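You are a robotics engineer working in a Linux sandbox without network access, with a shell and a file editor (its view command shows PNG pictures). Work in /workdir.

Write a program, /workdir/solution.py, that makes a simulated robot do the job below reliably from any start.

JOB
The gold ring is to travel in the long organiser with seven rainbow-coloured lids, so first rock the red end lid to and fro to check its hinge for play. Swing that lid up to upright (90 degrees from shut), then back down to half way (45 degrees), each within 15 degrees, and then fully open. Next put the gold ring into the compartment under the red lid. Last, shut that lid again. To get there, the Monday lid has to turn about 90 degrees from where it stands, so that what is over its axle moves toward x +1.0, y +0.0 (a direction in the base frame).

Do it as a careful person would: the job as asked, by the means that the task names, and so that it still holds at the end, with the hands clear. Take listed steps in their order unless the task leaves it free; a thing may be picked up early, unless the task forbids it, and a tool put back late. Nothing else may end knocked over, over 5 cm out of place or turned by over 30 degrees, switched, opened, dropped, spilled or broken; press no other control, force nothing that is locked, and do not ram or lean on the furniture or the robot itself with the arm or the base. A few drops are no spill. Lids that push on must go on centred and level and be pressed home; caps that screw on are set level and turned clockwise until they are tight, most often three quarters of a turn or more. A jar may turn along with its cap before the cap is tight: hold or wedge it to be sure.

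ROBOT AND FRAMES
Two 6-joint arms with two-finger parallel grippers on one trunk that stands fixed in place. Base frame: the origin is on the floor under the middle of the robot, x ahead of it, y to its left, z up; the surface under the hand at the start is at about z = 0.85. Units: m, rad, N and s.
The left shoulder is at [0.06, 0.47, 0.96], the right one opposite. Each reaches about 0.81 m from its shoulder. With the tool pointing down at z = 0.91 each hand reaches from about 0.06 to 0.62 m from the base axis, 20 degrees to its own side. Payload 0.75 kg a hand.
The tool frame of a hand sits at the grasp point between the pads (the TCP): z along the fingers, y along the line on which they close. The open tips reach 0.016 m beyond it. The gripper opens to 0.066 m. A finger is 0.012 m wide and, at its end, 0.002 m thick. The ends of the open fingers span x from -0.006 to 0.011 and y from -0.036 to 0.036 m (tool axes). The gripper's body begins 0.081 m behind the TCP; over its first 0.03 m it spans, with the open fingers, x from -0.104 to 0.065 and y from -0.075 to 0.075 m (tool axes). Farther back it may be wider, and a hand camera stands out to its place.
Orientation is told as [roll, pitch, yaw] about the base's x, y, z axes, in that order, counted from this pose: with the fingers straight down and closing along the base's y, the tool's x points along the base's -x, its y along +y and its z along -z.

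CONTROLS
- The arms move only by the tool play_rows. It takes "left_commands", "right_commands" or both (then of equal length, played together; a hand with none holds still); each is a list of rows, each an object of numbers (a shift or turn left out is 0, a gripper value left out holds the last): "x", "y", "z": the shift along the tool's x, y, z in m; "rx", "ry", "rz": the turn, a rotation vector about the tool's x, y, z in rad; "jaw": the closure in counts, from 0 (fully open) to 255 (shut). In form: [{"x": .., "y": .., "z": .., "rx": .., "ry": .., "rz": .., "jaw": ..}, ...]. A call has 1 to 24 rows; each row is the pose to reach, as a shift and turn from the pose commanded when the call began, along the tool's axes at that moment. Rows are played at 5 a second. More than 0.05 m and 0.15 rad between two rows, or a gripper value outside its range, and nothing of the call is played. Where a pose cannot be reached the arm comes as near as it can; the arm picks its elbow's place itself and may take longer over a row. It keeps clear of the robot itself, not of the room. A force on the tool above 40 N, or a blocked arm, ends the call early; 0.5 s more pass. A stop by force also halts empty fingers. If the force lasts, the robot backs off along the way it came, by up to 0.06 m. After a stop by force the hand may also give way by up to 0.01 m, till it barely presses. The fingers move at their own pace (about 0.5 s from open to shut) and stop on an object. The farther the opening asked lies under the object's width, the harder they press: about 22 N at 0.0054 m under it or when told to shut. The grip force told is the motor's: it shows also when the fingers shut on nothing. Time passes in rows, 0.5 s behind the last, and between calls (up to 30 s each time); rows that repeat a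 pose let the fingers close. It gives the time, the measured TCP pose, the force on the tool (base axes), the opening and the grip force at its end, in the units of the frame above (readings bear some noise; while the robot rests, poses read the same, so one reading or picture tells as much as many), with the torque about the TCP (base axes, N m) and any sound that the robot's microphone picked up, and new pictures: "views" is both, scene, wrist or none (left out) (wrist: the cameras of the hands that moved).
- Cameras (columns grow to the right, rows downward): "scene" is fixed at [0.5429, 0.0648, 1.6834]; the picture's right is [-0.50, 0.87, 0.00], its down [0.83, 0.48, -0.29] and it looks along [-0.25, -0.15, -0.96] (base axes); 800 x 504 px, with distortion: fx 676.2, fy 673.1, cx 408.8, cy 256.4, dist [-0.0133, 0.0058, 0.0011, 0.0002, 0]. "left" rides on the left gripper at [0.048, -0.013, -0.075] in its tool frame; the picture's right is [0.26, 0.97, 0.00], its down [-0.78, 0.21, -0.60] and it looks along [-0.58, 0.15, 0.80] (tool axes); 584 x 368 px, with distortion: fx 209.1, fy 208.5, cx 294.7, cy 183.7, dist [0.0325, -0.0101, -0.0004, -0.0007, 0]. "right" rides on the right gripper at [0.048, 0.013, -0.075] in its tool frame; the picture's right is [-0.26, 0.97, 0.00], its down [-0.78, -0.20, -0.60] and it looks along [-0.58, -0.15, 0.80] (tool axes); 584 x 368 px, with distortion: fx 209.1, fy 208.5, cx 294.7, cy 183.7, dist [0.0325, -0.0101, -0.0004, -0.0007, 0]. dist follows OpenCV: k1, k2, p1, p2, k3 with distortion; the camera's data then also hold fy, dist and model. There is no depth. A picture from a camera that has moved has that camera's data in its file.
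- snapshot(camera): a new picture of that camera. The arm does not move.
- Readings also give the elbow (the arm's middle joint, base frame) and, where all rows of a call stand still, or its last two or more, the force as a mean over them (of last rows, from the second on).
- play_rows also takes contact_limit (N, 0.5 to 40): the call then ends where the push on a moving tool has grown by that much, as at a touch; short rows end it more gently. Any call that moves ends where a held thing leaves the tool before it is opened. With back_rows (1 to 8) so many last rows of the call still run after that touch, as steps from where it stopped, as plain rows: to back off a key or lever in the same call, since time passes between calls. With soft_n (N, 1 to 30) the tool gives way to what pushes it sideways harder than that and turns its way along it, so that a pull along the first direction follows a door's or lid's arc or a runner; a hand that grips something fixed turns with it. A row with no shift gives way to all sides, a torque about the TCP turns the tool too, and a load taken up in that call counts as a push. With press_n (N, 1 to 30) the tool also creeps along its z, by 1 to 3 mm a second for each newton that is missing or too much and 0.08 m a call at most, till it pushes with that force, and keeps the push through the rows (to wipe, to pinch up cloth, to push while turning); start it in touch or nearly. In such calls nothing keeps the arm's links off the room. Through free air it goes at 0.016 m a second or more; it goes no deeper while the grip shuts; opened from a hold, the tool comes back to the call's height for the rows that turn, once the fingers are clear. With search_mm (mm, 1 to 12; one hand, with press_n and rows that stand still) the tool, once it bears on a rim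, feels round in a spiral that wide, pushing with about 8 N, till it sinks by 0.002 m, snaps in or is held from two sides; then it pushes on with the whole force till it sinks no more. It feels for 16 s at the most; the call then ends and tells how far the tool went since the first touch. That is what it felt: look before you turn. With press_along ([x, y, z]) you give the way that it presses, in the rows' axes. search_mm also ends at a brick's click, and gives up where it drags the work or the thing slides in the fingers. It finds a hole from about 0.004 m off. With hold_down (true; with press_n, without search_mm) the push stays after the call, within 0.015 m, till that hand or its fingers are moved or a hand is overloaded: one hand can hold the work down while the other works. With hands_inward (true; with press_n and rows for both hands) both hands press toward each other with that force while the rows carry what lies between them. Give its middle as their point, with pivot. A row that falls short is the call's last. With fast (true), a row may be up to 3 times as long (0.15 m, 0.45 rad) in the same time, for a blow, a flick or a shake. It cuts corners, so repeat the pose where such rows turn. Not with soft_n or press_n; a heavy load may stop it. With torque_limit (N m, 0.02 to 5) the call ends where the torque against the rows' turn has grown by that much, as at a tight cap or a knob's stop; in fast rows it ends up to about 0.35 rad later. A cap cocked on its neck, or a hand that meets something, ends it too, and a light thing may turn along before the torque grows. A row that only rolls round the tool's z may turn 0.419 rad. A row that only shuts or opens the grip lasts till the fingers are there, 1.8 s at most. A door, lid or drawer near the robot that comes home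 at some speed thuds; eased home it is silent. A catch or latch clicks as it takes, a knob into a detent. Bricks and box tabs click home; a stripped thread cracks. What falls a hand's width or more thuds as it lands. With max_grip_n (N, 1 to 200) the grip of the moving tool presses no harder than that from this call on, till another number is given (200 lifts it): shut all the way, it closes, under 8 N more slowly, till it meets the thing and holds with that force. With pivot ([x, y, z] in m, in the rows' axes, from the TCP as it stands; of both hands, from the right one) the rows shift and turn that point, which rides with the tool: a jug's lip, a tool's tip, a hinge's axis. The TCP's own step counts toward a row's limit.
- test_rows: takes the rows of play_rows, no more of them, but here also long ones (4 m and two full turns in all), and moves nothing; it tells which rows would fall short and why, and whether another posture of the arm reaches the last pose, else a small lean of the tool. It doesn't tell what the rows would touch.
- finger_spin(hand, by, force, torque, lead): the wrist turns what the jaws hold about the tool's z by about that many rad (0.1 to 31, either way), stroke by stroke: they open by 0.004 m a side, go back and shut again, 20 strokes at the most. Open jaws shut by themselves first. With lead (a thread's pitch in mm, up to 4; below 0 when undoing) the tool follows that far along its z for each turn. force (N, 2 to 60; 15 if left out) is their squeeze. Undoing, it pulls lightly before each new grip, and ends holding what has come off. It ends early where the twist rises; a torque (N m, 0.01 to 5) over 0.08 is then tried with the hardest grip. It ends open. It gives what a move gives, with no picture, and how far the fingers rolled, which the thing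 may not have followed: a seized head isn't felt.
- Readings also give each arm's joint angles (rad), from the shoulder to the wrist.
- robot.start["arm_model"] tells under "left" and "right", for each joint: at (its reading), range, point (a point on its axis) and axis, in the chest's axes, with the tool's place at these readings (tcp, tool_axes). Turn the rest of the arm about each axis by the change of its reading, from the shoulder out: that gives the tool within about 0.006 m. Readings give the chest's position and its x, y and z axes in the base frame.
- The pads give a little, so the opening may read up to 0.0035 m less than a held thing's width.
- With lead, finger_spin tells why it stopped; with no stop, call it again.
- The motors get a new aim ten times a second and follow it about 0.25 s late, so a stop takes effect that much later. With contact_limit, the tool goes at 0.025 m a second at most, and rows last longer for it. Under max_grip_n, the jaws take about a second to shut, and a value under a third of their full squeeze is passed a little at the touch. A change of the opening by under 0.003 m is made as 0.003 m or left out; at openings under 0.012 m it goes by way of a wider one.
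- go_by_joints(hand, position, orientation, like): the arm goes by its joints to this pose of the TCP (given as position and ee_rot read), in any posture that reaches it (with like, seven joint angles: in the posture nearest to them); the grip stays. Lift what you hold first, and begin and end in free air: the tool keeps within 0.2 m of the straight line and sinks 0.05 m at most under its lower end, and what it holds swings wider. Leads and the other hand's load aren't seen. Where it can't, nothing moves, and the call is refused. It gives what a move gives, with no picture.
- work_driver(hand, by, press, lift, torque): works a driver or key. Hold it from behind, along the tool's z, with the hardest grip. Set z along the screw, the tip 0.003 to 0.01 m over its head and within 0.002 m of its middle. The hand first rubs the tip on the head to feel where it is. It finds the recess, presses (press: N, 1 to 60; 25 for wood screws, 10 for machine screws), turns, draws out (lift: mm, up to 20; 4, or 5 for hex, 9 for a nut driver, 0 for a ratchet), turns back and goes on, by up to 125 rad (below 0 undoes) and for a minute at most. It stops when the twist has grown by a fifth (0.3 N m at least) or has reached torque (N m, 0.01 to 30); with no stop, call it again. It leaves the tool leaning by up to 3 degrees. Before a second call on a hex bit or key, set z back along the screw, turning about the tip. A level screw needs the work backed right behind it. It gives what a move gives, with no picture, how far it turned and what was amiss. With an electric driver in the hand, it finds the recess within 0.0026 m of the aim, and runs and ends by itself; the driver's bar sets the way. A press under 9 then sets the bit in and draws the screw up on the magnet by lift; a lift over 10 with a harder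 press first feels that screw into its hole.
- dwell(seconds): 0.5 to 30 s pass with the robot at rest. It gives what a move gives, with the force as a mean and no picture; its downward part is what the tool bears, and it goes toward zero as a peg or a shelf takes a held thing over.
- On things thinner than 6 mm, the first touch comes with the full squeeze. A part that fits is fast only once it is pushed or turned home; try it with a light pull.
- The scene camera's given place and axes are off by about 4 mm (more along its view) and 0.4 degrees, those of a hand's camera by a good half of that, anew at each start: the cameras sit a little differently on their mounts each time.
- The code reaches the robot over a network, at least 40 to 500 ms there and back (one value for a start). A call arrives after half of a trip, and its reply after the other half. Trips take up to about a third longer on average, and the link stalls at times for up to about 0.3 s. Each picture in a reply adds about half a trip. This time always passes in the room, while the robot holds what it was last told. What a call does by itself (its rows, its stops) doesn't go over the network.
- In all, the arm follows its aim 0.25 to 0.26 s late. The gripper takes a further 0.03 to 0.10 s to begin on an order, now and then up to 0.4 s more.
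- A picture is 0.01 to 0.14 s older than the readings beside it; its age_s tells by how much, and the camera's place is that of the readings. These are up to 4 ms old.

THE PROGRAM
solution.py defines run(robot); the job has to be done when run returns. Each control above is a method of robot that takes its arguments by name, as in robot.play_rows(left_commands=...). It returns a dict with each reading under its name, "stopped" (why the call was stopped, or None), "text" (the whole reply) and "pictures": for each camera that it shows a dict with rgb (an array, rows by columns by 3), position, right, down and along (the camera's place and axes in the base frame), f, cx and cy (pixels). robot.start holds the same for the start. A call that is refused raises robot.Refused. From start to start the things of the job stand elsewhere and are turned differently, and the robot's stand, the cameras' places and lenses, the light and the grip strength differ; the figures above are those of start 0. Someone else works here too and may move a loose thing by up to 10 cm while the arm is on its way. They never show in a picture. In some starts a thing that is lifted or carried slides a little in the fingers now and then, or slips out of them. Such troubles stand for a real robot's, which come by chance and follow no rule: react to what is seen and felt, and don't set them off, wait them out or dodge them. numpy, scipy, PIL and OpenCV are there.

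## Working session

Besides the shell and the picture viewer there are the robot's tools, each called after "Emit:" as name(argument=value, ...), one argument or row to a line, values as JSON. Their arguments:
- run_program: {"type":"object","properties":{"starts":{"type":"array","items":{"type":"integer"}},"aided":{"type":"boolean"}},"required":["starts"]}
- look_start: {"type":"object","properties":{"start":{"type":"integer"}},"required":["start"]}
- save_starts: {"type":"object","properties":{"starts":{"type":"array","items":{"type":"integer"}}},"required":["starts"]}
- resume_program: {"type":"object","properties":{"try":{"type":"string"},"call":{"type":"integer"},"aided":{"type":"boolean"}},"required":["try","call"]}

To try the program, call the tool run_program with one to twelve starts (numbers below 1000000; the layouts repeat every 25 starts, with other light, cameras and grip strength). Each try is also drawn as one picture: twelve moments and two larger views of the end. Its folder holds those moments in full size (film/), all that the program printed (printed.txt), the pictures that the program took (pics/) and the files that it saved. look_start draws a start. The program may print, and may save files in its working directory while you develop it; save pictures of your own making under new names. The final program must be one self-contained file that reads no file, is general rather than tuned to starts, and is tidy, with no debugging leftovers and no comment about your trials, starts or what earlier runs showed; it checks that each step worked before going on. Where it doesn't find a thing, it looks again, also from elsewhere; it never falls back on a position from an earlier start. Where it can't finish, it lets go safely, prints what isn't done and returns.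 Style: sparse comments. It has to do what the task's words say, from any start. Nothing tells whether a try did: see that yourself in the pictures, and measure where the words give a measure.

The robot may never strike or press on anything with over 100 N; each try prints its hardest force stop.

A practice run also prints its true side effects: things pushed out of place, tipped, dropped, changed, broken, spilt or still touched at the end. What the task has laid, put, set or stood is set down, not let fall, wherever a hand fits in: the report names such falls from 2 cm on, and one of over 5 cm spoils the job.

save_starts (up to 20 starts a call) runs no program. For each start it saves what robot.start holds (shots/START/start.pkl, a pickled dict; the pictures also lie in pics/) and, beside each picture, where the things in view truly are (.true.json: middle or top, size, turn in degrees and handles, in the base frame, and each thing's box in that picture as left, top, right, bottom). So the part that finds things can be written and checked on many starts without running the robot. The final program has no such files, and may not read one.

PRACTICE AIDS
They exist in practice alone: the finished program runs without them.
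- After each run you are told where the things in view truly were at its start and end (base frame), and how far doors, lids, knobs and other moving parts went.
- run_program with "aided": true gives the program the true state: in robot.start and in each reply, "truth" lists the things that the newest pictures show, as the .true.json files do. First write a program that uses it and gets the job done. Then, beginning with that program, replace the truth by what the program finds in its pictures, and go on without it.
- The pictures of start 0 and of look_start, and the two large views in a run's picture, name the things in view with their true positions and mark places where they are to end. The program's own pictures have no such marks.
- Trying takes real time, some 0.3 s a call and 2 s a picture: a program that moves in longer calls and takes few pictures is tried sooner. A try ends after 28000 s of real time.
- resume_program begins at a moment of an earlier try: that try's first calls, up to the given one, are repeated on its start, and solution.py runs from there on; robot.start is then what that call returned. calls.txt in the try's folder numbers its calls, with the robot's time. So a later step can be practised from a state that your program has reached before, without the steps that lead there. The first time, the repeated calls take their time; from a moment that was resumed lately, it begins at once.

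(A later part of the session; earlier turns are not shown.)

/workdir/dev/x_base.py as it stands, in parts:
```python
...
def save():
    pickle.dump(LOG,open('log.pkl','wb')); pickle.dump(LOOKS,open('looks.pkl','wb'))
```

View /workdir/dev/v4027.png

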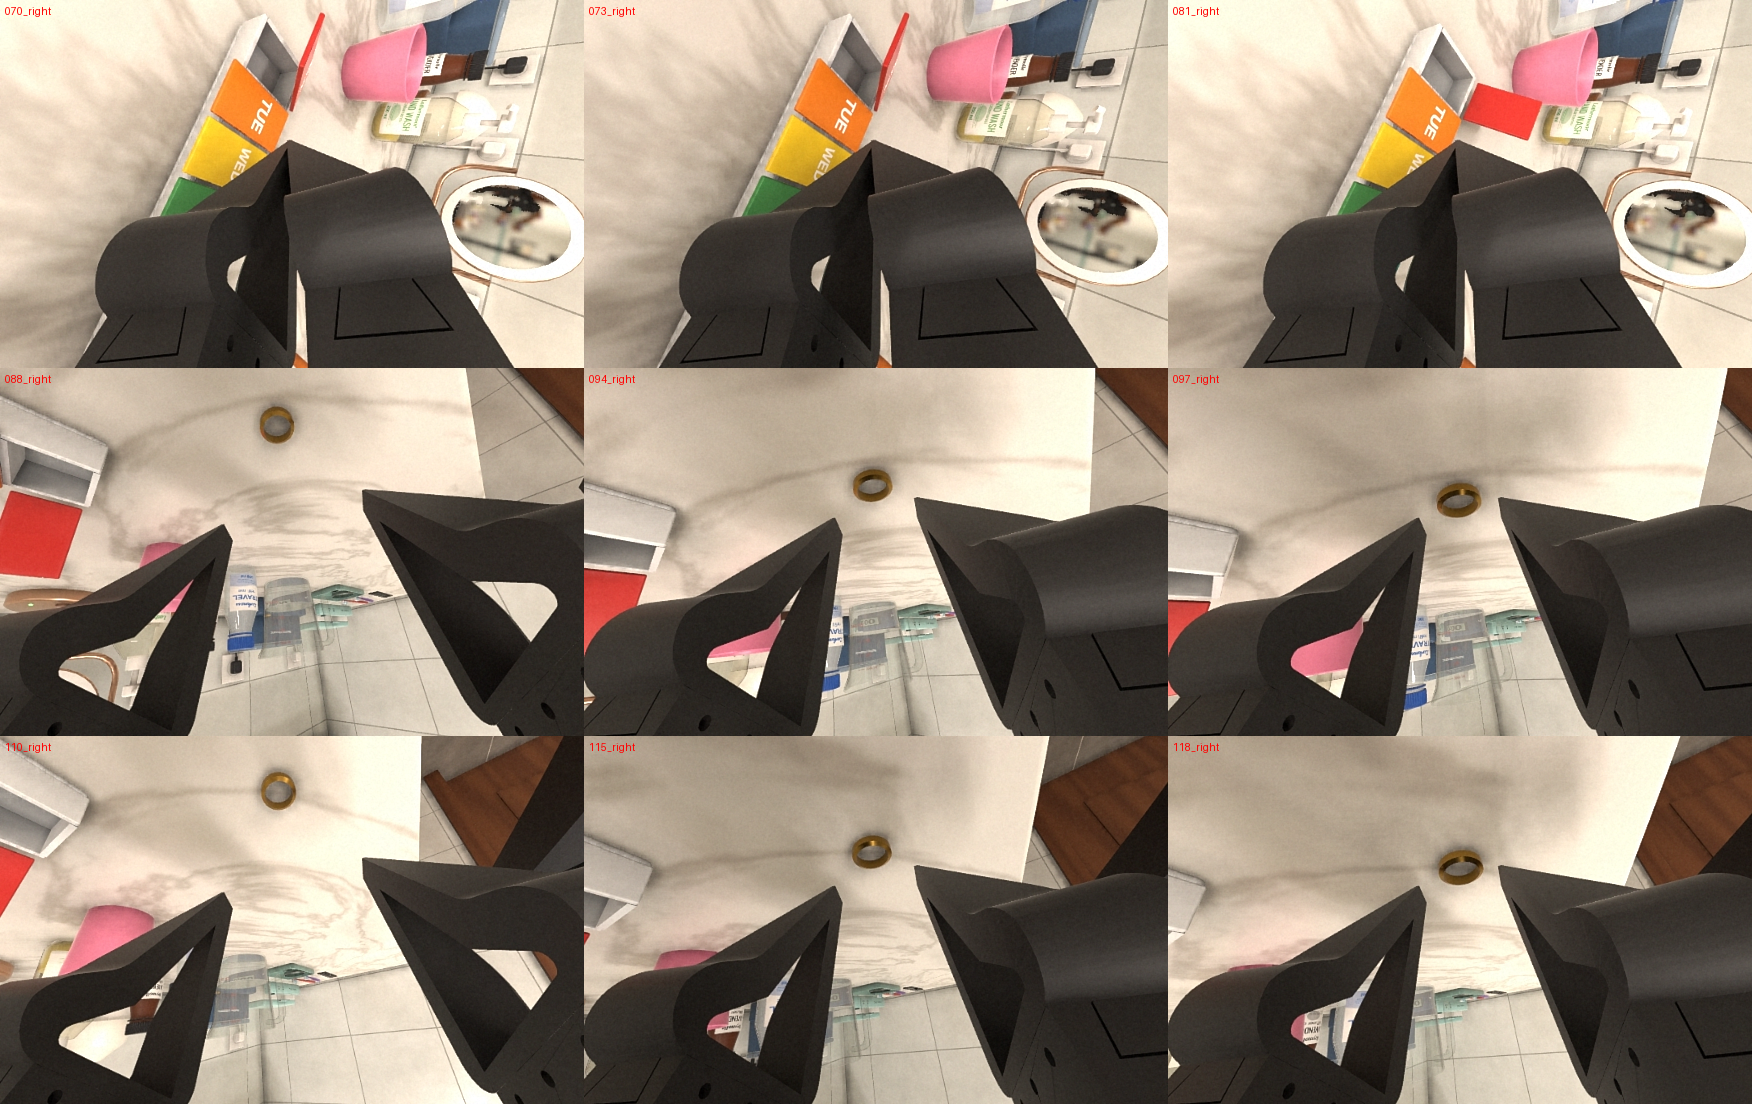

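```bash
cd /workdir/runs/053_start4027; python - <<'E'
from PIL import Image, ImageDraw
names=['pics/084_scene','pics/105_scene','film/07_115s','film/08_124s']
ims=[Image.open(f'{n}.png').convert('RGB') for n in names]
print([i.size for i in ims])
W,H=800,504
im=Image.new('RGB',(W*2,H*2))
for i,(n,p) in enumerate(zip(names,ims)):
    p=p.resize((W,H)); ImageDraw.Draw(p).text((5,5),n,fill=(255,0,0))
    im.paste(p,((i%2)*W,(i//2)*H))
im.save('/workdir/dev/v4027b.png')
E
grep -n "not in the fingers" -B32 -A12 /workdir/solution.py
```

```text
[(800, 504), (800, 504), (640, 400), (640, 400)]
950-        def over(height):
951-            return raised(Pose(ring - axes @ grasp, axes), height)
952-
953-        def sighted(doubt):
954-            view = hand.view()
955-            return sight_ring(view, view.read * hand.fix * hand.mount, ring, np.array([doubt, doubt, doubt / 2]))
956-
957-        hand.move(over(0.11), over(0.08), step=0.03)
958-        hand.grip(FULL_OPENING)
959-        place = sighted(0.014)
960-        hand.grip(RING_OPENING)
961-        if place is None:
962-            hand.move(over(0.045))
963-            place = sighted(0.014)
964-        if place is None:
965-            self.poke(ring, self.box.R[:, 0])
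966-            raise Setback('the ring does not lie where it was')
967-        ring = place
968-        for height, doubt in ((0.03, 0.006), (0.012, 0.004)):
969-            hand.settle(over(height), 0.002)
970-            place = sighted(doubt)
971-            ring = ring if place is None else place
972-        hand.lower(over(0.004), over(-0.004))
973-        clear = raised(hand.pose, 0.02)
974-        self.taken = hand, clear.moved(-0.02 * Z)
975-        hand.grip(0)
976-        hand.move(clear, clear.moved((CARRY_HEIGHT - 0.02) * Z), step=0.008)
977-        self.check_grip(hand)
978-        return grasp
979-
980-    def check_grip(self, hand):
981-        if not self.holds_ring(hand):
982:            raise Setback('the ring is not in the fingers')
983-
984-    def carry(self, hand, goal):
985-        """Moves the ring as low as the box and its lid allow."""
986-        for rise in (0, 0.012, 0.025, 0.04, 0.055):
987-            path = between(hand.pose.moved(rise * Z), goal.moved(rise * Z), 0.008, 0.2)
988-            if self.clearance(path, 2 * RING_RADIUS, self.angle)[0] > 0.007:
989-                break
990-        hand.move(hand.pose.moved(rise * Z), path[-1], goal)
991-
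992-    def put_ring(self, hand, grasp, axes):
993-        self.carry(hand, self.at(self.post(hand), axes, grasp))
994-        self.watch(hand, self.post(hand), axes, grasp, lid=False)
```

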